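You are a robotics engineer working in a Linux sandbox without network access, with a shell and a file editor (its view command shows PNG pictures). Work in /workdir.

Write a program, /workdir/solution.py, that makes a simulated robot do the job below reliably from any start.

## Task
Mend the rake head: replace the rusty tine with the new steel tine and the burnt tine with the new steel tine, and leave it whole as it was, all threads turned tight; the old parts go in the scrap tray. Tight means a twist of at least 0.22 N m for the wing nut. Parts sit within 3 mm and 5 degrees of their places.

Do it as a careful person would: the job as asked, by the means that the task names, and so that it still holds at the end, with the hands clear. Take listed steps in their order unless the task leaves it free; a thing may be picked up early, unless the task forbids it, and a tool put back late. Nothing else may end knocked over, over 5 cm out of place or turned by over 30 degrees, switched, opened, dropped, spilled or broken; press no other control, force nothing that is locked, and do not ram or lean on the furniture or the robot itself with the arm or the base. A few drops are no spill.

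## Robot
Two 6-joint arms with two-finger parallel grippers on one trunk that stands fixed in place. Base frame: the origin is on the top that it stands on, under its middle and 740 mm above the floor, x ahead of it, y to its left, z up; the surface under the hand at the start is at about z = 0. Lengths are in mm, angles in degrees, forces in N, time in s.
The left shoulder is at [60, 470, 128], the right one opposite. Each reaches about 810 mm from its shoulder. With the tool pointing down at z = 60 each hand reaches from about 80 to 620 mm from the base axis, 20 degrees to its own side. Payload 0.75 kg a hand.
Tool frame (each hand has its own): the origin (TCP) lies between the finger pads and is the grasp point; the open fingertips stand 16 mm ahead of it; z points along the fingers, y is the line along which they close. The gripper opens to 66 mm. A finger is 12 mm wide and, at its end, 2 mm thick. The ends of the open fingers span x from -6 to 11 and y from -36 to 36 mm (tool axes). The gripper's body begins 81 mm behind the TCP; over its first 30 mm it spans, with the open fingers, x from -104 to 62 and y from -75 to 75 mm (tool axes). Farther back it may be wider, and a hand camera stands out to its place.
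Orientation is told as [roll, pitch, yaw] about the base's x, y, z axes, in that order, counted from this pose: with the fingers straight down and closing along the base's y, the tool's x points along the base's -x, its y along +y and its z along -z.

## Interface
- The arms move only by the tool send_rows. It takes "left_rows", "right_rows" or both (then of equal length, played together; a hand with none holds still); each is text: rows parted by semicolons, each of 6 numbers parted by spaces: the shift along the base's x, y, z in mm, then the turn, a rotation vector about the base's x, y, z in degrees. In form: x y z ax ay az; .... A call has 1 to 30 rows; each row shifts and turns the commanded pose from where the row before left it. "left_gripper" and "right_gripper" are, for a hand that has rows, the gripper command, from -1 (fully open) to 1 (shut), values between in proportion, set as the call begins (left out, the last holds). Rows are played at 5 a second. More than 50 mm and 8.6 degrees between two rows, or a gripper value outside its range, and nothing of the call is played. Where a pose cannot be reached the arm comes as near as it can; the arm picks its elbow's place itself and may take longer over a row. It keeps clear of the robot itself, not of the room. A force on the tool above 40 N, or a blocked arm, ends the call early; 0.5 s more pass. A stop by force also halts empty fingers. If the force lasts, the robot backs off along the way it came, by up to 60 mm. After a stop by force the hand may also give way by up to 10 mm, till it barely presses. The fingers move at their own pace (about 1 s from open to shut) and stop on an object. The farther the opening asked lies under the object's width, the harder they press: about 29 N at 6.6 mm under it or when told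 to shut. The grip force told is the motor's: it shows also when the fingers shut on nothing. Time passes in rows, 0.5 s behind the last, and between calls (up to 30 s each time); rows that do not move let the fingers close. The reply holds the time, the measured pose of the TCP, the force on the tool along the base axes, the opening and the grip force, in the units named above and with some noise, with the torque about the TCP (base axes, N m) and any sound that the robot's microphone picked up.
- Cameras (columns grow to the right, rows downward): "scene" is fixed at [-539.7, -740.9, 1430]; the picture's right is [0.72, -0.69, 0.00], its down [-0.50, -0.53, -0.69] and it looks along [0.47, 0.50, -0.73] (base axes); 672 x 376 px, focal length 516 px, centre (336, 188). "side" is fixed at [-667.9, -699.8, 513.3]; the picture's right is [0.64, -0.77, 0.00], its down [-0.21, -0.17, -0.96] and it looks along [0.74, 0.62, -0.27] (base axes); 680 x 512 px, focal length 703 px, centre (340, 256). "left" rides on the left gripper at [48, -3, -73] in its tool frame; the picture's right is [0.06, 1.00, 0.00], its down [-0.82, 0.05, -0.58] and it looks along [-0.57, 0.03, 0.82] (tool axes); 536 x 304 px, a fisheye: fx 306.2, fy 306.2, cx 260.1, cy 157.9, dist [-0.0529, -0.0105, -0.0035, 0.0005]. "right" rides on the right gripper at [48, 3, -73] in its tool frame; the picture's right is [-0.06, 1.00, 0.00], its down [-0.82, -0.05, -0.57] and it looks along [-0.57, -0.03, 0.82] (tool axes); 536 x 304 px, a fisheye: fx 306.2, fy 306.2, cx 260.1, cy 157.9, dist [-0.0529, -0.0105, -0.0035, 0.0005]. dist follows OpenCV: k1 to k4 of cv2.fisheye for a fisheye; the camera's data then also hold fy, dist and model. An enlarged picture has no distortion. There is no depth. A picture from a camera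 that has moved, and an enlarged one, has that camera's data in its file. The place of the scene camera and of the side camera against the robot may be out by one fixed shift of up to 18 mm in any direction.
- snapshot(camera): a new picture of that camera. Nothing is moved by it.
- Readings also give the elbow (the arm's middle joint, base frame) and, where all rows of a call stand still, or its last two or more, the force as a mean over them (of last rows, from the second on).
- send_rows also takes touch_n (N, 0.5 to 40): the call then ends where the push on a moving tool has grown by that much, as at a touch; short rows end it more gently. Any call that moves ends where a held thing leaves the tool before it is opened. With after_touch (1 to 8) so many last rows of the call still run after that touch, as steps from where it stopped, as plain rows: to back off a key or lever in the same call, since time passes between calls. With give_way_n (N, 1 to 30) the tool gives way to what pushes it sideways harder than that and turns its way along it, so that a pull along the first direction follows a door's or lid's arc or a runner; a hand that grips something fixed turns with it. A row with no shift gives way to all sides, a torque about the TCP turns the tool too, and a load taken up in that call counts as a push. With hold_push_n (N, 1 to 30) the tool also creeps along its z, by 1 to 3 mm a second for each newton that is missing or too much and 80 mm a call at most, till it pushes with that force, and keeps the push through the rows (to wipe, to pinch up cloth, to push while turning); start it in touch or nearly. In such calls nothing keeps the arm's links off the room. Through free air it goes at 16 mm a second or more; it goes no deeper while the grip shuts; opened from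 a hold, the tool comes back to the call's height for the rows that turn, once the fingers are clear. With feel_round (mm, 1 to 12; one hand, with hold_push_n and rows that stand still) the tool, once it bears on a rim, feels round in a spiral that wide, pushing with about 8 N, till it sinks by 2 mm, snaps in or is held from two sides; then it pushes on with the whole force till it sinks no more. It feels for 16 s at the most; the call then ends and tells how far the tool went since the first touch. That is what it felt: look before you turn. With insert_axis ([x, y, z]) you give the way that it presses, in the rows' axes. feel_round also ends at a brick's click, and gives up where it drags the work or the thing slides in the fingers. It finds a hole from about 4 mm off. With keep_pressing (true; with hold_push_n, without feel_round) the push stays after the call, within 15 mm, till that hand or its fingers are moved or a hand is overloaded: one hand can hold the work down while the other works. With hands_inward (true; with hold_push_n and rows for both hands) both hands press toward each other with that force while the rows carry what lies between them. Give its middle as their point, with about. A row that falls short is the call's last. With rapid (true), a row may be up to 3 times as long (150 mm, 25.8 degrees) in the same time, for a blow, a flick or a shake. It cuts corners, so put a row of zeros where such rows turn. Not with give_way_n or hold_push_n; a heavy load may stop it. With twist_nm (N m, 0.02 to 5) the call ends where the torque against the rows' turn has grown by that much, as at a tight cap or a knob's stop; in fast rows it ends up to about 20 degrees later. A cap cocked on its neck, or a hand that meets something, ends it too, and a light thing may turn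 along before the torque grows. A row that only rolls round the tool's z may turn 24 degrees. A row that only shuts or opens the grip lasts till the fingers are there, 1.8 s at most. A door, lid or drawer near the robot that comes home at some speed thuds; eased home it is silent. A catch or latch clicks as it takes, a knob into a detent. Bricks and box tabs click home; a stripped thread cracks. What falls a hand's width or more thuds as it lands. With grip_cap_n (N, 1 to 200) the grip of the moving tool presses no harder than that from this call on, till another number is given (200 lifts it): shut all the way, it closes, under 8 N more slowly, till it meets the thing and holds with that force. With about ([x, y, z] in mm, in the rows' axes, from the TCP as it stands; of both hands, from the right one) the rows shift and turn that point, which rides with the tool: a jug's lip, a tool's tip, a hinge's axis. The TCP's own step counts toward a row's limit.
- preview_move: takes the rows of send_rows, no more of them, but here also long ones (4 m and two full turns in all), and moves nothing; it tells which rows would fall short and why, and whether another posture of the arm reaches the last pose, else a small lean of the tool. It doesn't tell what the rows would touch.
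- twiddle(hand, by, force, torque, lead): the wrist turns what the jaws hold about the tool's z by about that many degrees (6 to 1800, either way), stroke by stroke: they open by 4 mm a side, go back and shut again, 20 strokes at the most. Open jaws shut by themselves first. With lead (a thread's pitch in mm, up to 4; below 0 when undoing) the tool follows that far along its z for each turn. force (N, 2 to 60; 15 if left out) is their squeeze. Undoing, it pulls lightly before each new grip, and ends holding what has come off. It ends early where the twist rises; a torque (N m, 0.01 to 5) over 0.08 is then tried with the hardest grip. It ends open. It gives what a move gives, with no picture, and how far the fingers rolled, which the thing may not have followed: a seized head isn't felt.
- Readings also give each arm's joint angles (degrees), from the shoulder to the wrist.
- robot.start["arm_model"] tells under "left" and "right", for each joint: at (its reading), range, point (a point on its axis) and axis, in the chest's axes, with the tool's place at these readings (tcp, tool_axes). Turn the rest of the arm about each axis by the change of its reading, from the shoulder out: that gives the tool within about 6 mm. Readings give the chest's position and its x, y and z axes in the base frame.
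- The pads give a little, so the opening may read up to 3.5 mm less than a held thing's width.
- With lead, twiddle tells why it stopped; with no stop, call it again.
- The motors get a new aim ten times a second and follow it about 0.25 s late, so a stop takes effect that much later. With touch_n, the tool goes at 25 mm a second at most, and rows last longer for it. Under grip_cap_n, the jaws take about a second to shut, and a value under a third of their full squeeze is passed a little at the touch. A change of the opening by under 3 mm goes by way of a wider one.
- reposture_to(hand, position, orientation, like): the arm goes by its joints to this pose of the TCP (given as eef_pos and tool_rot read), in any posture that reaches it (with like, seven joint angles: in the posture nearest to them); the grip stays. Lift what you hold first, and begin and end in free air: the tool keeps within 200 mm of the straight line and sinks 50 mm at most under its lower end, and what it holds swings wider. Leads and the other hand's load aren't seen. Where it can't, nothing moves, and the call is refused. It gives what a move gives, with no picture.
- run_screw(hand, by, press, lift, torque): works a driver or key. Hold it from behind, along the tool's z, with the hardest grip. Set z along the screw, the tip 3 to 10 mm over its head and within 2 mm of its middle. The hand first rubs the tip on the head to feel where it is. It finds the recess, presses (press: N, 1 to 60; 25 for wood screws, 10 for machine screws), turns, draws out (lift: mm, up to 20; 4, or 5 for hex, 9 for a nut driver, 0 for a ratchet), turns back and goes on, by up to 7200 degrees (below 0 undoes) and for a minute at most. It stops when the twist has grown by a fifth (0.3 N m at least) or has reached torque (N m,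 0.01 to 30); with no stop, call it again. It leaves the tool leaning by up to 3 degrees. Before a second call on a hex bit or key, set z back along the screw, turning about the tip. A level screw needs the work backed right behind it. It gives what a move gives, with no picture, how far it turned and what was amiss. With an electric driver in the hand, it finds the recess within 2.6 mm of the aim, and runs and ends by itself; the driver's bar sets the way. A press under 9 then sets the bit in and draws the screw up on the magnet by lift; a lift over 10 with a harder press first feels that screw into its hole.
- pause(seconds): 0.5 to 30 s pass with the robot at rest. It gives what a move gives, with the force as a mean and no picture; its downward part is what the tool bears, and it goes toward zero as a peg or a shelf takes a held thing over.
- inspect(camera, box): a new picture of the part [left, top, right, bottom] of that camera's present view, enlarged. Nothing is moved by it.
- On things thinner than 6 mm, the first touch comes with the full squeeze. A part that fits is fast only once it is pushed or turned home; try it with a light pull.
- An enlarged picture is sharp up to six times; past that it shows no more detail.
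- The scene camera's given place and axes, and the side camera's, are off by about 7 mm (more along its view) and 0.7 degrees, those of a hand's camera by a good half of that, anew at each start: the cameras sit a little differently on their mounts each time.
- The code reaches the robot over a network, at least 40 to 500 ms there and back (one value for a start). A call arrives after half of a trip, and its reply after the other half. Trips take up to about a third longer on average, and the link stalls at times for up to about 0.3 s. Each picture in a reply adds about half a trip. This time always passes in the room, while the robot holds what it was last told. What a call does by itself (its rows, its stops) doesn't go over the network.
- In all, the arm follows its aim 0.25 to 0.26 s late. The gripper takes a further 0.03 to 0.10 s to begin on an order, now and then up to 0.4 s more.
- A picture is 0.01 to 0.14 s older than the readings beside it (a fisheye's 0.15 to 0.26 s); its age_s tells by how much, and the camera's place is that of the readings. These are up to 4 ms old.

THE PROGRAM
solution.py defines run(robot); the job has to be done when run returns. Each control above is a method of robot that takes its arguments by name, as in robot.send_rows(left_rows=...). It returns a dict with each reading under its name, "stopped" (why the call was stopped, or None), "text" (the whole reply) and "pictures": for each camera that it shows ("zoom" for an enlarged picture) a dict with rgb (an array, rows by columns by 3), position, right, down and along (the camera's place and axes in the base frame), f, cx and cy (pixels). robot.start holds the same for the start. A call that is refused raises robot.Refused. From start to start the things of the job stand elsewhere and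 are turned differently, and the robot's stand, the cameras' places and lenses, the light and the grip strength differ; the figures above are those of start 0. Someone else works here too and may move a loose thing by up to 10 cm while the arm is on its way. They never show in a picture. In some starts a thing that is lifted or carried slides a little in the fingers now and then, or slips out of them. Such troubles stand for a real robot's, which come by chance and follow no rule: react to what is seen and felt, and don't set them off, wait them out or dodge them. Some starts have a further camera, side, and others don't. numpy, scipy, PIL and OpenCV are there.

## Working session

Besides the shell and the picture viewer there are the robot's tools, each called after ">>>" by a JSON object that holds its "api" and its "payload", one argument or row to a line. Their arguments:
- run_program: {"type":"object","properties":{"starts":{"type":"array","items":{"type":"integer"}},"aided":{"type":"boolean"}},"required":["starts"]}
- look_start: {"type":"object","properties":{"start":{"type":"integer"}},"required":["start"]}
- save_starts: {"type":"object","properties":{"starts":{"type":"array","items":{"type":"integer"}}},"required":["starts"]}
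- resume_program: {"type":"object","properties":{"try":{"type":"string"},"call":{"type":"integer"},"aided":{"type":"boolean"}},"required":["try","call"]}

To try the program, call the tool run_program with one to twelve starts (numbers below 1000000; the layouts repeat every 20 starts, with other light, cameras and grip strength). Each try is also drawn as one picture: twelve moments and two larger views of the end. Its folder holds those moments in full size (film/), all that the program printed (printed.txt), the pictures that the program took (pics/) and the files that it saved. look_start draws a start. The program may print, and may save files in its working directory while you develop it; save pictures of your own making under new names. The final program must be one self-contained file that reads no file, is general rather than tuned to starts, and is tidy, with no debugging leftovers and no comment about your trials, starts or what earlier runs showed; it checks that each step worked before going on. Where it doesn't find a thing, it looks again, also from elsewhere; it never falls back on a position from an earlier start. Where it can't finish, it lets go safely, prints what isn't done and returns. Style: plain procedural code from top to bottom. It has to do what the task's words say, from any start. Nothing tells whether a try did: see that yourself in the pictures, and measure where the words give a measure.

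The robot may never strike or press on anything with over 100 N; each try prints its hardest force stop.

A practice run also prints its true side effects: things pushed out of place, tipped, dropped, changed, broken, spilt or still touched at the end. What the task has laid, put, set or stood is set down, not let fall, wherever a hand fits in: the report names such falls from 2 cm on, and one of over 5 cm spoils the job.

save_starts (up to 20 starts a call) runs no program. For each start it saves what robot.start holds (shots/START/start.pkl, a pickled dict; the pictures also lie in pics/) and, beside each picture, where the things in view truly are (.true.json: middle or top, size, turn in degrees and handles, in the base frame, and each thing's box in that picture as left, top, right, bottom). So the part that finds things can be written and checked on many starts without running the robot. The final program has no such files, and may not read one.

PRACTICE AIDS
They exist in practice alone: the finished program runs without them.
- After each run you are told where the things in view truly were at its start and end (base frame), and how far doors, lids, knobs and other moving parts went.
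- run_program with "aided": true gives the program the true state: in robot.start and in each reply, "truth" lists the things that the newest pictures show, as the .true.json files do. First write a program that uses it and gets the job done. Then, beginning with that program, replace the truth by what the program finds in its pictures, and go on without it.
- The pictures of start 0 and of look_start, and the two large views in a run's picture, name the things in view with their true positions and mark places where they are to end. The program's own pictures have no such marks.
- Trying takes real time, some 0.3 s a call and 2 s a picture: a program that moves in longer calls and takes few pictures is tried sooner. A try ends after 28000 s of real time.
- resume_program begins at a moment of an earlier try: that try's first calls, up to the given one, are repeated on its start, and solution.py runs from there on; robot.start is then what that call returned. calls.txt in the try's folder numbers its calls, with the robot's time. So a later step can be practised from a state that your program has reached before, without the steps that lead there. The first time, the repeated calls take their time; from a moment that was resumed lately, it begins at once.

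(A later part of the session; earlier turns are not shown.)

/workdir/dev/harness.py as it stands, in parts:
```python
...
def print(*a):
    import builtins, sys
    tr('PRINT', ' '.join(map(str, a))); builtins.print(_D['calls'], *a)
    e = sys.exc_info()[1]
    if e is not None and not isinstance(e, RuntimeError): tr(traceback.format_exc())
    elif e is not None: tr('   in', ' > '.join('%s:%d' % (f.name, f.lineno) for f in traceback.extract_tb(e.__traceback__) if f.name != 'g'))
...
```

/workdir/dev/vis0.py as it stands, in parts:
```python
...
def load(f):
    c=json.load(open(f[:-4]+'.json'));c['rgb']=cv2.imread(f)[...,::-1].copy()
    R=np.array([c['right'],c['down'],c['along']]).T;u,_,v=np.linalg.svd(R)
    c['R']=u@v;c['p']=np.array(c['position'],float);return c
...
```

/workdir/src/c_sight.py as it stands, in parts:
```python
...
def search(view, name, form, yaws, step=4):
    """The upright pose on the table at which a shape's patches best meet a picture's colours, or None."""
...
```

>>> {"api": "run_program", "payload": {
  "starts": [248,259,267,278],
  "aided": false
}}

```text
start 248: the program ran to its end; ended at 1888 s after 824 calls; force stops 0; side effects: none; picture: runs/027_start248/film.png
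truly, at the start (base frame, mm): steel tine middle [286.0, 474.0, 79.0], turned -90.0 degrees; steel tine middle [286.0, 418.0, 79.0], turned -90.0 degrees; steel tine middle [310.0, -40.0, 72.0], turned -90.0 degrees; keeper strip middle [310.0, 100.0, 127.0], turned -90.0 degrees; wing nut middle [310.0, 260.0, 144.0], turned -90.0 degrees; wing nut middle [310.0, 100.0, 144.0], turned -90.0 degrees; wing nut middle [310.0, -60.0, 144.0], turned -90.0 degrees; rusty tine middle [310.0, 80.0, 72.0], turned -90.0 degrees; burnt tine middle [310.0, 0.0, 72.0], turned -90.0 degrees; scrap tray top [310.0, -265.0, 4.0], turned -90.0 degrees; rake beam middle [375.0, 100.0, 114.0], turned -90.0 degrees; scrap tray middle [310.0, -265.0, 15.0], turned -90.0 degrees; leaflet middle [615.0, 360.0, 133.0], turned -98.0 degrees
truly, at the end (base frame, mm): steel tine middle [310.0, 1.0, 71.0], turned -90.0 degrees; steel tine middle [310.0, 81.0, 72.0], turned -90.0 degrees; steel tine middle [311.0, -39.0, 72.0], turned -90.0 degrees; steel tine middle [310.0, -79.0, 72.0], turned -90.0 degrees; keeper strip middle [311.0, 101.0, 127.0], turned -90.0 degrees; wing nut middle [311.0, 260.0, 144.0], turned -51.0 degrees; wing nut middle [311.0, 100.0, 144.0], turned -68.0 degrees; wing nut middle [311.0, -60.0, 144.0], turned -162.0 degrees; rusty tine middle [327.0, -268.0, 9.0], turned -33.0 degrees; burnt tine middle [288.0, -267.0, 9.0], turned -98.0 degrees; scrap tray top [309.0, -265.0, 4.0], turned -90.0 degrees; scrap tray middle [309.0, -265.0, 15.0], turned -90.0 degrees; rake beam middle [376.0, 100.0, 114.0], turned -90.0 degrees; leaflet middle [615.0, 360.0, 133.0], turned -98.0 degrees
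294 trouble: a hand cannot reach its goal
824 The rake head is mended.

start 259: the program ran to its end; ended at 1776 s after 850 calls; force stops 0; side effects: none; picture: runs/027_start259/film.png
truly, at the start (base frame, mm): steel tine middle [260.0, 230.0, 72.0], turned -90.0 degrees; steel tine middle [260.0, 190.0, 72.0], turned -90.0 degrees; steel tine middle [260.0, 150.0, 72.0], turned -90.0 degrees; steel tine middle [260.0, 110.0, 72.0], turned -90.0 degrees; steel tine middle [260.0, 70.0, 72.0], turned -90.0 degrees; steel tine middle [236.0, 424.0, 79.0], turned -90.0 degrees; steel tine middle [260.0, -10.0, 72.0], turned -90.0 degrees; steel tine middle [236.0, 368.0, 79.0], turned -90.0 degrees; steel tine middle [260.0, -90.0, 72.0], turned -90.0 degrees; keeper strip middle [260.0, 50.0, 127.0], turned -90.0 degrees; wing nut middle [260.0, 210.0, 144.0], turned -90.0 degrees; wing nut middle [260.0, 50.0, 144.0], turned -90.0 degrees; wing nut middle [260.0, -110.0, 144.0], turned -90.0 degrees; rusty tine middle [260.0, 30.0, 72.0], turned -90.0 degrees; burnt tine middle [260.0, -50.0, 72.0], turned -90.0 degrees; scrap tray top [260.0, -315.0, 4.0], turned -90.0 degrees
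truly, at the end (base frame, mm): steel tine middle [260.0, 231.0, 72.0], turned -89.0 degrees; steel tine middle [260.0, 190.0, 72.0], turned -89.0 degrees; steel tine middle [260.0, 150.0, 72.0], turned -89.0 degrees; steel tine middle [260.0, 110.0, 72.0], turned -90.0 degrees; steel tine middle [260.0, 70.0, 72.0], turned -90.0 degrees; steel tine middle [260.0, -50.0, 71.0], turned -90.0 degrees; steel tine middle [260.0, -9.0, 72.0], turned -89.0 degrees; steel tine middle [259.0, -89.0, 72.0], turned -90.0 degrees; keeper strip middle [260.0, 51.0, 127.0], turned -90.0 degrees; wing nut middle [260.0, 211.0, 144.0], turned -43.0 degrees; wing nut middle [260.0, 51.0, 144.0], turned -65.0 degrees; wing nut middle [259.0, -109.0, 144.0], turned -164.0 degrees; rusty tine middle [285.0, -319.0, 9.0], turned -91.0 degrees; burnt tine middle [243.0, -317.0, 9.0], turned -91.0 degrees; scrap tray top [260.0, -315.0, 4.0], turned -90.0 degrees; scrap tray middle [260.0, -315.0, 15.0], turned -90.0 degrees
461 trouble: a wing nut is not where it was
850 The rake head is mended.

start 267: the program ran to its end; ended at 1823 s after 832 calls; force stops 0; side effects: none; picture: runs/027_start267/film.png
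truly, at the start (base frame, mm): steel tine middle [286.0, 524.0, 79.0], turned -90.0 degrees; steel tine middle [286.0, 468.0, 79.0], turned -90.0 degrees; keeper strip middle [310.0, 150.0, 127.0], turned -90.0 degrees; wing nut middle [310.0, 310.0, 144.0], turned -90.0 degrees; wing nut middle [310.0, 150.0, 144.0], turned -90.0 degrees; wing nut middle [310.0, -10.0, 144.0], turned -90.0 degrees; scrap tray top [310.0, -215.0, 4.0], turned -90.0 degrees; rake beam middle [375.0, 150.0, 114.0], turned -90.0 degrees; leaflet middle [614.0, 493.0, 133.0], turned -86.0 degrees; scrap tray middle [310.0, -215.0, 15.0], turned -90.0 degrees
truly, at the end (base frame, mm): steel tine middle [310.0, 130.0, 72.0], turned -90.0 degrees; steel tine middle [310.0, 89.0, 71.0], turned -90.0 degrees; steel tine middle [310.0, 50.0, 72.0], turned -91.0 degrees; steel tine middle [310.0, 10.0, 71.0], turned -90.0 degrees; steel tine middle [310.0, -30.0, 71.0], turned -90.0 degrees; keeper strip middle [310.0, 149.0, 127.0], turned -90.0 degrees; wing nut middle [310.0, 309.0, 145.0], turned 12.0 degrees; wing nut middle [310.0, 149.0, 144.0], turned -71.0 degrees; wing nut middle [309.0, -11.0, 144.0], turned -166.0 degrees; rusty tine middle [331.0, -219.0, 9.0], turned -90.0 degrees; burnt tine middle [290.0, -218.0, 9.0], turned -91.0 degrees; scrap tray top [310.0, -215.0, 4.0], turned -90.0 degrees; rake beam middle [375.0, 149.0, 114.0], turned -90.0 degrees; scrap tray middle [310.0, -215.0, 15.0], turned -90.0 degrees; leaflet middle [614.0, 493.0, 133.0], turned -86.0 degrees
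308 trouble: a tine does not come out
832 The rake head is mended.

start 278: the program ran to its end; ended at 1727 s after 830 calls; force stops 0; side effects: none; picture: runs/027_start278/film.png
truly, at the start (base frame, mm): steel tine middle [260.0, 280.0, 72.0], turned -90.0 degrees; steel tine middle [260.0, 240.0, 72.0], turned -90.0 degrees; steel tine middle [260.0, 200.0, 72.0], turned -90.0 degrees; steel tine middle [260.0, 160.0, 72.0], turned -90.0 degrees; steel tine middle [260.0, 120.0, 72.0], turned -90.0 degrees; steel tine middle [236.0, 474.0, 79.0], turned -90.0 degrees; steel tine middle [260.0, 40.0, 72.0], turned -90.0 degrees; steel tine middle [236.0, 418.0, 79.0], turned -90.0 degrees; steel tine middle [260.0, -40.0, 72.0], turned -90.0 degrees; steel tine middle [260.0, -80.0, 72.0], turned -90.0 degrees; keeper strip middle [260.0, 100.0, 127.0], turned -90.0 degrees; wing nut middle [260.0, 260.0, 144.0], turned -90.0 degrees; wing nut middle [260.0, 100.0, 144.0], turned -90.0 degrees; wing nut middle [260.0, -60.0, 144.0], turned -90.0 degrees; rusty tine middle [260.0, 80.0, 72.0], turned -90.0 degrees; burnt tine middle [260.0, 0.0, 72.0], turned -90.0 degrees
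truly, at the end (base frame, mm): steel tine middle [260.0, 281.0, 72.0], turned -89.0 degrees; steel tine middle [260.0, 241.0, 72.0], turned -89.0 degrees; steel tine middle [260.0, 201.0, 72.0], turned -89.0 degrees; steel tine middle [260.0, 161.0, 72.0], turned -89.0 degrees; steel tine middle [259.0, 121.0, 72.0], turned -90.0 degrees; steel tine middle [259.0, 0.0, 71.0], turned -90.0 degrees; steel tine middle [260.0, 41.0, 72.0], turned -89.0 degrees; steel tine middle [259.0, 80.0, 72.0], turned -90.0 degrees; steel tine middle [259.0, -39.0, 72.0], turned -90.0 degrees; steel tine middle [259.0, -79.0, 72.0], turned -90.0 degrees; keeper strip middle [260.0, 101.0, 127.0], turned -90.0 degrees; wing nut middle [259.0, 261.0, 144.0], turned -44.0 degrees; wing nut middle [259.0, 101.0, 144.0], turned -67.0 degrees; wing nut middle [260.0, -59.0, 144.0], turned 173.0 degrees; rusty tine middle [284.0, -271.0, 9.0], turned -90.0 degrees; burnt tine middle [241.0, -270.0, 9.0], turned -90.0 degrees
344 trouble: a tine does not come out
830 The rake head is mended.
```

```bash
cd /workdir; for r in 248 259 267 278; do echo == $r; grep colours runs/027_start$r/trace.txt; awk '/==== step .*put_nut_on/{print "nut", $6} / tighten /{p=1} p{print} /tight (True|False)/{p=0}' runs/027_start$r/trace.txt | awk '/^nut/{printf "%s: ", $0} /roll/{for(i=1;i<=NF;i++) if($i ~ /^Tz/) printf "%s ", substr($i,3)} /tight (True|False)/{print $3}'; grep -E "spot.* NONE" runs/027_start$r/trace.txt | cut -c1-150; done; echo; awk '$1>=283 && $1<=312' runs/027_start248/trace.txt | grep -vE "fit view" | cut -c1-175
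```

```text
== 248
 278  colours -180:179/0.00 -140:166/0.01 -100:51/0.03 -60:187/0.01 -20:130/0.87 20:183/-0.01 60:188/-0.01 100:179/-0.00 140:188/-0.01 180:189/-0.00
nut -160: 0.35 0.33 0.37 0.41 0.45 0.47 True
nut 0: 0.27 0.32 0.33 0.33 0.34 0.35 0.35 0.41 0.38 0.47 0.46 True
nut 160: 0.34 0.32 0.34 0.34 0.35 0.37 0.38 0.36 0.35 0.37 0.45 0.39 0.37 0.43 0.40 0.45 True
nut 0: 0.34 0.39 0.42 0.49 True
nut -160: 0.60 True
== 259
 285  colours -180:183/-0.08 -140:177/-0.09 -100:60/-0.08 -60:190/-0.08 -20:92/1.06 20:228/-0.01 60:221/-0.01 100:229/-0.01 140:221/-0.01 180:198/-0.01
nut -160: 0.32 0.28 0.29 0.31 0.33 0.38 0.42 0.44 0.44 0.51 True
nut 0: 0.35 0.35 0.39 0.40 0.42 0.43 0.47 True
nut 160: 0.32 0.33 0.29 0.31 0.31 0.34 0.34 0.34 0.33 0.35 0.33 0.36 0.36 0.37 False
0.42 0.40 0.38 0.39 0.40 0.39 0.45 0.44 0.42 True
nut 0: 0.50 True
nut -160: 0.57 True
 461    spot view461 NUT NONE 0.10 of 6 <44.1 -167.5 1.7 y122.7 t3.1> shift [ 5.81 -4.29  2.05] [1.02 2.94 1.74]
== 267
 289  colours -180:189/-0.14 -140:189/-0.14 -100:63/-0.14 -60:196/-0.09 -20:93/0.97 20:178/-0.11 60:153/-0.10 100:164/-0.09 140:160/-0.10 180:151/-0.08
nut -160: 0.29 0.35 0.33 0.34 0.44 0.38 0.42 True
nut 0: 0.28 0.37 0.42 0.42 0.42 0.51 True
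nut 160: 0.31 0.30 0.34 0.32 0.38 0.40 0.38 0.45 0.41 0.50 True
nut 0: 0.51 True
nut -160: 0.54 True
 460   spot view460 STRIP_HOLE NONE 0.41 of 1 <308.9 306.4 132.3 y179.9 t0.7> shift [-0.72  3.24  0.  ] [0. 0. 0.]
== 278
 272  colours -180:188/-0.05 -140:178/-0.04 -100:57/-0.01 -60:172/-0.04 -20:120/0.85 20:196/0.02 60:199/0.01 100:184/0.01 140:185/0.01 180:197/0.01
nut -160: 0.26 0.29 0.29 0.25 0.34 0.35 0.32 0.39 0.39 0.40 0.49 True
nut 0: 0.29 0.33 0.36 0.35 0.38 0.38 0.38 0.42 0.45 0.44 True
nut 160: 0.29 0.27 0.31 0.32 0.35 0.29 0.33 0.35 0.34 0.32 0.37 0.35 0.34 0.35 False
0.34 0.34 0.37 0.34 0.38 0.38 0.43 0.39 0.37 0.40 0.42 0.41 0.42 True
nut 0: 0.31 0.41 0.46 0.56 True
nut -160: 0.56 True

 284    = off [-0.89 -0.64  1.17 -0.14  0.48  0.2 ] F[0.9 1.2 2.3] Tz0.07 w27.7
 285   spot view285 TINE FOUND 0.57 of 1 <310.5 80.5 120.0 y-0.1 t0.0> shift [-0.02 -0.5   0.  ] [0. 0. 0.]
 285   move r<310.5 79.0 127.2 y89.9 t24.0> speed=6 free=True
 286    = off [ 2.14  0.07  2.12  0.19 -0.26 -0.09] F[0.9 1.9 4.2] Tz-0.06 w27.7
 286   settle r<310.5 79.0 127.2 y89.9 t24.0> [ 2.8  0.  11. ] 0.80
 292    = off [ 0.01 -0.52 -0.43 -0.1   0.54  0.06] F[0.1 1.4 3.7] Tz0.00 w27.8
 294   grip 0 <310.9 76.7 126.5 y89.9 t23.4> F[1.  0.9 1. ] Tz0.02 w11.4
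 294   move r<310.9 76.7 225.5 y89.9 t23.4> speed=7
 294  PRINT trouble: a hand cannot reach its goal
 294     in attempt:2265 > scrap_tine:2163 > fetch_tine:2129 > draw_tine:2039 > move:1041 > require:1035
 294  regain_footing
 296   grip 61.60 <260.0 339.8 290.2 y-0.0 t0.3> F[-2.6 -0.6 -1.2] Tz0.10 w61.6
 296   rise_clear left
 296   realign left
 297   move r<310.9 76.7 161.5 y89.9 t23.4> speed=7
 298    = off [-0.42 -0.77 -2.46 -0.38  0.1   0.06] F[ -7.8 -13.8  -3.5] Tz0.07 w11.4
 298   rise_clear right
 298    move r<310.5 75.9 174.1 y89.9 t23.0> speed=7
 299     = off [ 0.15 -0.54 -2.25  0.01 -0.01 -0.26] F[ -6.3 -12.3  -6. ] Tz0.04 w11.4
 299    move r<310.6 75.4 186.8 y89.7 t23.0> speed=7
 300     = off [-0.26 -0.86 -4.11 -0.49  0.13  0.26] F[ -6.8 -14.4  -5.9] Tz0.05 w11.4
 300    move r<310.4 74.5 197.7 y89.9 t22.5> speed=7
 301     = off [ 0.04 -0.78 -1.52 -0.37  0.21 -0.32] F[ -8.  -14.8  -6.1] Tz0.06 w11.4
 301    move r<310.4 73.7 211.2 y89.6 t22.1> speed=7
 302     = off [ 0.26  0.17 -0.65 -0.19 -0.06  0.14] F[ -7.1 -15.   -6.6] Tz0.10 w11.4
 302   realign right
 303  see_tray
 303   travel right <260.0 -260.0 290.0 y-0.0 t0.0>
 304    = off [-0.91  2.98  1.85  0.28 -0.21  0.  ] F[4.  5.4 3.6] Tz0.09 w11.4
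 305   search tray <292.0 -268.0 0.0 y-0.0 t0.0>
 305   travel right <220.0 -260.0 290.0 y-0.0 t0.0>
 306    = off [-0.27 -1.51 -0.7  -0.23  0.2   0.14] F[4.4 4.5 3.8] Tz0.10 w11.4
 307   search tray <304.0 -264.0 0.0 y-0.0 t0.0>
 308   spot view308 TINE FOUND 0.64 of 6 <219.3 -261.3 279.4 y0.4 t8.4> shift [ 2.05  0.25 -1.9 ] [-1.18 -7.85  0.  ]
 308    held [0.38 0.25 9.49] [ 1.17  8.15 -0.16] pitch 8.1
 308  travel right <326.1 -301.9 164.5 y90.0 t0.0>
 309   = off [ 0.86 -1.03 -1.34 -0.08 -0.06 -0.39] F[0.6 1.  3.2] Tz-0.09 w11.4
 311   spot view311 TINE FOUND 0.69 of 6 <324.1 -305.1 152.0 y89.9 t8.6> shift [ 0.2  -0.13  0.79] [ 0.27  8.09 -0.  ]
 311    held [0.89 0.13 8.65] [0.9  8.09 0.  ] pitch 8.1
 311  share_in view310 4 1.00
 311  lay_tine_down right rusty tine <326.0 -264.0 4.0 y90.0 t0.0>
 311   move r<326.1 -301.5 120.7 y90.0 t0.0> free=True
 312    = off [ 0.7  -1.56 -0.13 -0.11 -0.14  0.47] F[1.8 0.1 3.4] Tz-0.05 w11.4
 312   move r<326.1 -301.5 105.6 y90.0 t0.0> speed=3
```

```bash
cd /workdir; awk '$1>=300 && $1<=322' runs/027_start267/trace.txt | grep -vE "fit view" | cut -c1-175; echo; awk '$1>=336 && $1<=356' runs/027_start278/trace.txt | grep -vE "fit view" | cut -c1-175
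```

```text
 303    = off [ 0.3   1.2  -1.05  0.05 -0.57 -0.06] F[-4.2 -7.4  0.6] Tz0.02 w27.7
 305   grip 0 <307.7 126.6 126.6 y89.4 t35.7> F[-1.5 -0.8  0.8] Tz-0.10 w11.4
 305   move r<307.7 126.6 225.6 y89.4 t35.7> speed=7
 306    = off [-1.36 -0.32 -6.28 -0.56  0.37  0.04] F[ -9.  -16.2  -6.8] Tz0.04 w11.4
 306   move r<307.7 126.6 225.6 y89.4 t35.7> speed=7
 307    = off [ 1.59  0.   -7.82 -1.15  0.27 -0.18] F[0.6 2.5 2. ] Tz0.05 w11.4
 307   move r<307.7 126.6 225.6 y89.4 t35.7> speed=7
 308    = off [  1.14   0.88 -14.18  -1.24   0.78   0.04] F[ 6.2 13.6  2.8] Tz-0.05 w11.4
 308  PRINT trouble: a tine does not come out
 308     in attempt:2265 > scrap_tine:2163 > fetch_tine:2129 > draw_tine:2040 > require:1035
 308  regain_footing
 310   grip 61.60 <258.3 341.6 289.2 y-0.1 t0.3> F[-1.3  0.3 -0.5] Tz-0.02 w61.6
 310   rise_clear left
 310   realign left
 311   rise_clear right
 311   realign right
 312  see_tray
 312   travel right <240.0 -220.0 290.0 y-0.0 t0.0>
 313    = off [-0.67 -0.44  0.3  -0.06 -0.22  0.08] F[4.5 7.3 4.3] Tz0.06 w11.4
 314   search tray <304.0 -216.0 0.0 y-0.0 t0.0>
 315   spot view315 TINE FOUND 0.64 of 6 <235.1 -220.4 283.2 y0.6 t18.1> shift [-1.86  0.28 -2.02] [-1.41 -5.95 -0.  ]
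 315    held [4.32 0.28 8.93] [ 1.38 18.04 -0.29] pitch 18.0
 315  travel right <326.2 -233.6 160.2 y90.0 t0.0>
 316   = off [ 0.96 -0.41  0.49  0.07 -0.12 -0.04] F[0.  0.7 2.4] Tz-0.03 w11.4
 318   spot view318 TINE FOUND 0.65 of 6 <325.3 -239.1 150.9 y90.6 t18.2> shift [-0.45 -0.2   0.63] [0.41 1.95 0.  ]
 318    held [4.75 0.1  8.14] [ 0.98 17.95 -0.19] pitch 17.9
 318  share_in view317 4 0.98
 318  lay_tine_down right rusty tine <326.0 -216.0 4.0 y90.0 t0.0>
 318   move r<326.0 -233.4 116.4 y90.0 t0.0> free=True
 319    = off [ 1.59 -0.63  0.72 -0.03 -0.23 -0.33] F[1.6 0.7 3.2] Tz0.08 w11.4
 319   move r<326.0 -233.4 100.6 y90.0 t0.0> speed=3
 320    = off [ 0.88  2.7   3.14  0.72 -0.06 -0.09] F[2.  2.9 8. ] Tz-0.06 w11.4
 320   move r<326.0 -220.7 97.6 y90.0 t0.0> r<326.0 -209.0 90.7 y90.0 t0.0> r<326.0 -198.4 82.0 y90.0 t0.0> r<326.0 -189.2 71.9 y90.0 t0.0> r<326.0 -181.7 60.6 y90.0 t0.0> r<3
 321    = off [ 2.32 -0.18  0.66  0.08 -0.24  0.25] F[1.6 0.  4.1] Tz0.09 w11.4

 337    = off [ 0.34  0.13  0.3  -0.15  0.04  0.05] F[ 0.5  3.8 -0.8] Tz0.08 w28.4
 338   spot view338 TINE FOUND 0.65 of 1 <260.7 -1.2 119.5 y-0.2 t0.0> shift [-0.44 -0.36 -0.  ] [0. 0. 0.]
 338   move r<261.1 1.8 125.0 y89.8 t0.0> speed=6 free=True
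 339    = off [ 1.28 -0.1   0.13  0.03 -0.01 -0.12] F[4.4 9.8 2.2] Tz0.08 w28.4
 339   settle r<261.1 1.8 125.0 y89.8 t0.0> [ 2.8  0.  11. ] 0.80
 340    = off [-0.27 -0.37 -0.8   0.03  0.38 -0.14] F[ 5.6 11.   1.7] Tz-0.08 w28.4
 342   grip 0 <260.8 1.2 124.2 y89.7 t0.4> F[ 0.3 -0.3 -0.1] Tz0.01 w11.3
 342   move r<260.8 1.2 223.2 y89.7 t0.4> speed=7
 343     STOP stopped in row 9 (right hand): the held thing left the tool; the commanded pose is now the measured one
 343    = off [ -0.12   0.29 -51.88  -0.1    0.03   0.1 ] F[2.8 7.6 3.4] Tz-0.06 w0.0
 343   move r<260.8 1.2 223.2 y89.7 t0.4> speed=7
 344    = off [-0.5  -0.74 -2.58 -0.39  0.1   0.2 ] F[ -4.2 -11.1  -4.6] Tz0.12 w0.0
 344  PRINT trouble: a tine does not come out
 344     in attempt:2265 > scrap_tine:2163 > fetch_tine:2129 > draw_tine:2040 > require:1035
 344  regain_footing
 346   grip 44.40 <258.1 343.5 294.2 y0.4 t0.7> F[-0.4  0.2 -0.3] Tz0.00 w44.4
 346   rise_clear left
 346   realign left
 349   grip 28.00 <260.2 0.4 218.9 y89.9 t0.9> F[4.4 9.8 5. ] Tz0.02 w28.1
 349   rise_clear right
 349   realign right
 350  see_tray
 350   travel right <200.0 -260.0 290.0 y-0.0 t0.0>
 351    = off [-0.98 -0.58  1.22  0.17 -0.3   0.63] F[2.1 5.5 3.1] Tz0.10 w28.1
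 352   search tray <264.0 -268.0 0.0 y-0.0 t0.0>
 354  grip 66 <257.8 343.6 294.4 y0.4 t0.7> F[ 0.5 -0.1 -1.4] Tz0.03 w66.1
 354  grip 66 <200.4 -261.6 293.2 y-0.5 t0.5> F[0.9 1.9 1.6] Tz0.03 w66.1
 354  travel right <240.0 0.0 235.0 y-0.0 t0.0>
 355   = off [-0.07 -0.09 -2.79 -0.03  0.08 -0.03] F[ -5.2 -15.1  -7.5] Tz0.09 w66.1
```

View /workdir/runs/027_start259/film.png

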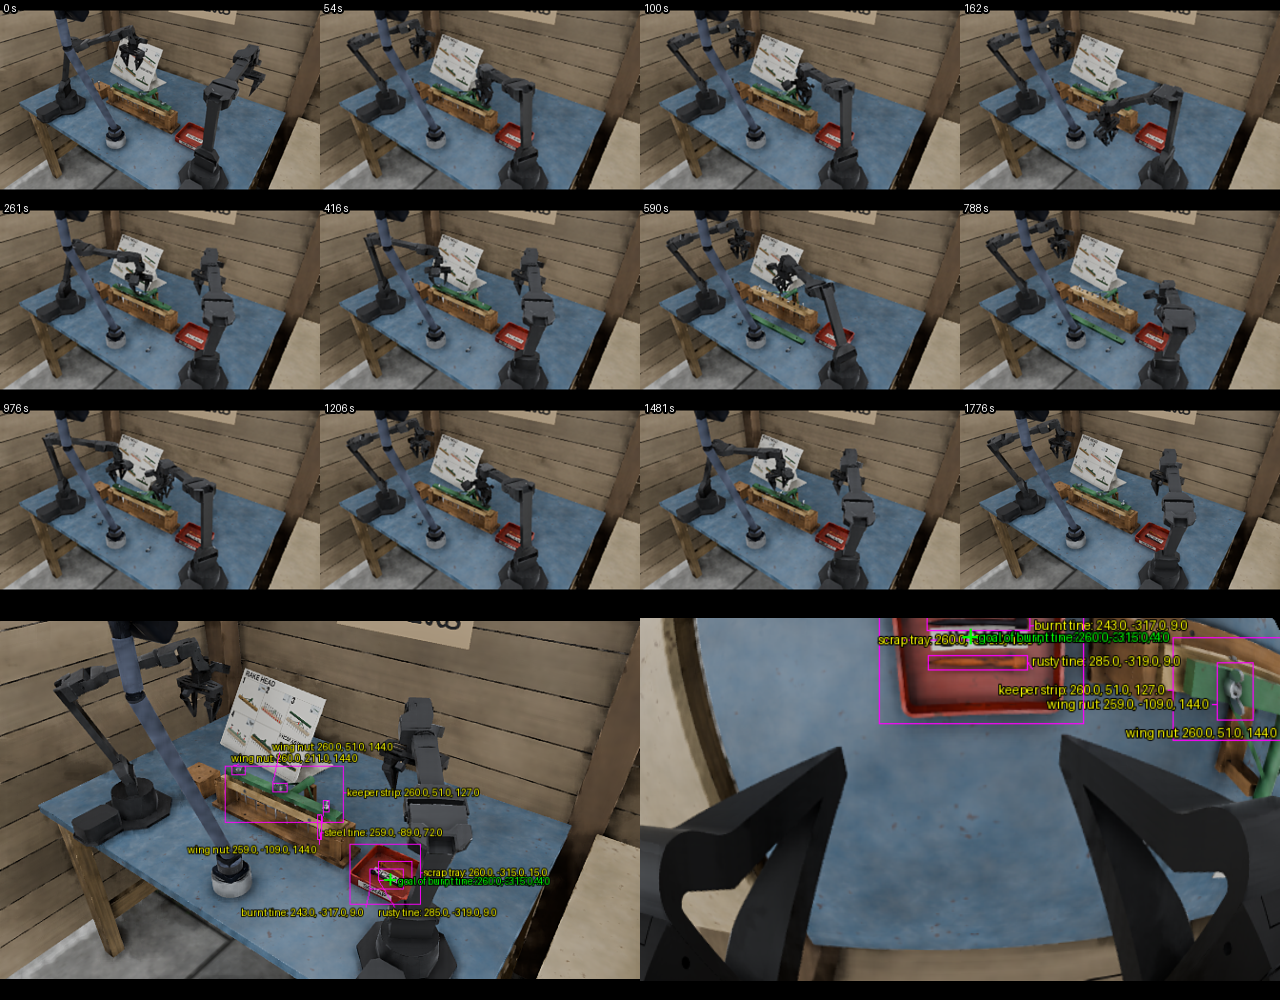

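```bash
cd /workdir/dev; sed -n '/==== step .* put_strip_on/,/carry/p' ../runs/027_start259/trace.txt | grep "fit view" | head -3 | cut -c1-40; grep -E "insert_tine|spot.*TINE" ../runs/027_start259/trace.txt | tail -22 | cut -c1-110; python3 - <<'EOF'
import pickle,numpy as np,glob
np.set_printoptions(suppress=True,precision=2,linewidth=200)
L=pickle.load(open('/workdir/runs/027_start267/log.pkl','rb'))
for e in L:
    if 303<=e['n']<=308:
        print(e['n'],e['r']['right_joint angles'],e['r']['right_eef_pos'],e['r']['text'][:230].replace('\n',' | '))
        if 'follow' in e: print('   ',e['follow'])
s=pickle.load(open('/workdir/runs/027_start267/s0314.pkl','rb'));print(s['arm']['right']['limits'])
import re,collections
c=collections.Counter()
for f in glob.glob('/workdir/runs/02[5-7]_*/log.pkl'):
    for e in pickle.load(open(f,'rb')):
        for l in e['r'].get('text','').split('\n'):
            if re.search('sound|heard|crack|thud|click|micro',l): c[(f[14:26],l[:100])]+=1
print(c)
EOF
```

```text
 405   fit view405 True [-0.74 -0.81  0.
 407   fit view407 True [-0.62  0.09 -0.
 412   fit view412 True [-0.85 -0.52  1.
 313   spot view313 TINE FOUND 0.62 of 1 <286.8 -271.1 10.2 y88.3 t87.0> shift [ 0.74 -0.36  0.25] [ 1.69 -0.4
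 316  spot view316 TINE FOUND 0.58 of 1 <236.9 371.0 127.0 y-0.2 t3.8> shift [1.8  1.26 0.  ] [-1.27  3.63 -0.
 318    spot view318 TINE FOUND 0.53 of 1 <237.4 370.9 127.0 y-0.4 t2.9> shift [-0.43 -0.71  0.  ] [ 3.49 -1.7
 321    spot view321 TINE FOUND 0.42 of 1 <238.1 371.0 127.0 y-0.6 t4.2> shift [ 0.32 -0.84 -0.  ] [ 1.14  0.6
 325  insert_tine left first new tine -20
 329    spot view329 TINE FOUND 0.56 of 6 <248.9 31.0 214.1 y-89.5 t1.1> shift [-0.32  0.29  0.62] [-0.43  7.3
 332    spot view332 TINE FOUND 0.57 of 6 <261.2 27.8 203.3 y-90.5 t0.2> shift [ 0.35  0.1  -0.2 ] [-0.51  0.8
 336    spot view336 TINE FOUND 0.49 of 6 <251.6 28.2 211.4 y-90.1 t0.3> shift [-0.04 -0.06  0.12] [ 0.4   0.6
 341    spot view341 TINE FOUND 0.57 of 6 <260.5 30.1 184.2 y-90.4 t1.6> shift [ 0.23 -0.06 -0.18] [ 0.21  1.8
 346   spot view346 TINE FOUND 0.68 of 1 <260.7 32.0 120.0 y-0.1 t0.0> shift [ 0.56 -0.33  0.  ] [0. 0. 0.]
 351   spot view351 TINE FOUND 0.64 of 1 <259.3 -49.3 119.9 y-0.2 t0.0> shift [-0.54 -1.03  0.  ] [0. 0. 0.]
 354   spot view354 TINE FOUND 0.62 of 1 <259.8 -49.0 119.7 y-0.3 t0.0> shift [-0.07 -0.3  -0.  ] [0. 0. 0.]
 364   spot view364 TINE FOUND 0.64 of 6 <191.2 -48.0 211.1 y89.7 t0.6> shift [-0.06 -0.13 -1.34] [-0.15 -6.95
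 367   spot view367 TINE FOUND 0.67 of 6 <239.8 -366.1 156.5 y89.7 t0.5> shift [-1.08  0.32  1.58] [-0.11  8.2
 375   spot view375 TINE FOUND 0.77 of 1 <242.5 -267.5 9.8 y88.7 t88.8> shift [1.16 2.8  1.08] [ 1.26  1.33 -0
 378  spot view378 TINE FOUND 0.58 of 2 <237.6 428.4 127.0 y-0.2 t5.3> shift [1.83 1.45 0.  ] [-3.51  3.94 -0.
 380    spot view380 TINE FOUND 0.55 of 1 <238.2 428.3 127.0 y-0.1 t5.3> shift [-0.09  0.17  0.  ] [-1.67 -2.9
 384    spot view384 TINE FOUND 0.54 of 1 <238.3 428.2 127.0 y-0.1 t6.1> shift [-0.05  0.19  0.  ] [-0.74  0.3
 389  insert_tine left second new tine -100
 393    spot view393 TINE FOUND 0.66 of 6 <246.9 -48.5 222.5 y-90.1 t1.4> shift [-0.95  0.15  1.6 ] [-0.25 -4.
 398    spot view398 TINE FOUND 0.61 of 6 <259.7 -50.2 183.1 y-90.1 t0.9> shift [ 0.38  0.08 -0.03] [ 0.04  3.
 403   spot view403 TINE FOUND 0.67 of 1 <260.2 -48.9 119.7 y-0.3 t0.0> shift [ 0.67 -0.15  0.  ] [0. 0. 0.]
303 [62.7, 40.4, 0.0, 55.2, 20.6, 51.2, -36.5] [308.8, 131.8, 131.9] clock: 671.8 | left_eef_pos: [261.2, 340.6, 287.4] | left_tool_rot: [-0.2, -1.4, 1.7] | left_force: [1.4, -2.1, 1.1] | left_wrist_torque: [0.05, 0.04, 0.09] | left_gripper_width: 45.6 | left_grasp_force: 0.1 | left_joint angles: [33.3, -22.4, 0
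    {'right': {'err': array([-0.06, -0.  , -0.1 ,  0.04,  0.53,  0.06]), 'lag': array([-0.07, -0.24, -1.07, -0.34,  0.44,  0.42]), 'fric': (array([-0.05, -0.71, -1.27, -0.01,  0.21,  0.22]), array([0.25, 0.41, 0.17, 0.14, 0.05, 0.27])), 'free': True, 'n': 1}}
304 [62.8, 40.4, 0.0, 55.1, 20.4, 51.4, -36.5] [308.8, 131.5, 132.0] clock: 672.8 | left_eef_pos: [261.2, 340.6, 287.4] | left_tool_rot: [-0.2, -1.4, 1.7] | left_force: [0.7, -1.3, 0.9] | left_wrist_torque: [0.03, 0.01, 0.07] | left_gripper_width: 45.6 | left_grasp_force: 0.0 | left_joint angles: [33.3, -22.4, 0
305 [62.7, 40.3, 0.0, 55.1, 20.0, 51.4, -36.2] [309.4, 130.8, 132.1] clock: 674.1 | left_eef_pos: [261.2, 340.7, 287.4] | left_tool_rot: [-0.2, -1.4, 1.7] | left_force: [1.4, -2.0, 0.5] | left_mean force: [1.23, -1.72, 0.92] | left_wrist_torque: [0.03, 0.0, 0.07] | left_gripper_width: 45.6 | left_grasp_force: 0.
306 [62.8, 43.5, 0.0, 31.3, 17.0, 71.9, -29.4] [306.6, 130.4, 224.7] clock: 678.2 | left_eef_pos: [261.1, 340.8, 287.4] | left_tool_rot: [-0.2, -1.4, 1.7] | left_force: [0.2, -1.7, 0.8] | left_wrist_torque: [0.01, 0.01, 0.03] | left_gripper_width: 45.6 | left_grasp_force: 0.0 | left_joint angles: [33.2, -22.4, 0
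    {'right': {'err': array([-0.08,  0.24, -1.47, -0.09,  0.56,  0.09]), 'lag': array([-0.09,  0.71, -3.91, -0.25,  1.48,  0.81]), 'fric': (array([-0.05, -0.02, -2.16,  0.04,  0.82,  0.33]), array([0.25, 0.41, 0.17, 0.14, 0.05, 0.27])), 'free': None, 'n': 15}}
307 [62.6, 45.2, 0.0, 28.2, 16.5, 73.8, -28.9] [309.6, 130.7, 223.1] clock: 679.8 | left_eef_pos: [261.1, 340.8, 287.4] | left_tool_rot: [-0.2, -1.4, 1.7] | left_force: [0.2, -2.1, 1.4] | left_wrist_torque: [0.01, 0.01, 0.07] | left_gripper_width: 45.6 | left_grasp_force: 0.0 | left_joint angles: [33.2, -22.4, 0
    {'right': {'err': array([ 0.03, -1.3 ,  1.35,  0.41, -1.14, -0.38]), 'lag': array([-0.24, -0.5 , -1.42,  0.16,  0.17,  0.47]), 'fric': (array([-0.05,  0.16, -2.33,  0.04,  1.01,  0.38]), array([0.25, 0.41, 0.17, 0.14, 0.05, 0.27])), 'free': None, 'n': 1}}
308 [62.5, 44.9, 0.0, 30.0, 17.1, 72.6, -29.5] [309.5, 131.6, 217.2] clock: 681.4 | left_eef_pos: [261.1, 340.8, 287.5] | left_tool_rot: [-0.2, -1.4, 1.7] | left_force: [1.4, -0.7, 0.9] | left_wrist_torque: [0.02, 0.01, 0.07] | left_gripper_width: 45.6 | left_grasp_force: 0.1 | left_joint angles: [33.2, -22.5, 0
    {'right': {'err': array([ 0.11, -1.24,  0.  , -0.18, -0.24,  0.05]), 'lag': array([-0.13, -1.78, -1.75,  0.01,  0.34,  0.22]), 'fric': (array([-0.05,  0.06, -2.23,  0.04,  0.91,  0.36]), array([0.25, 0.41, 0.17, 0.14, 0.05, 0.27])), 'free': None, 'n': 2}}
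[[-175.  175.]
 [-104.   70.]
 [   2.  178.]
 [-175.  175.]
 [-105.  126.]
 [-175.  175.]]
Counter()
```

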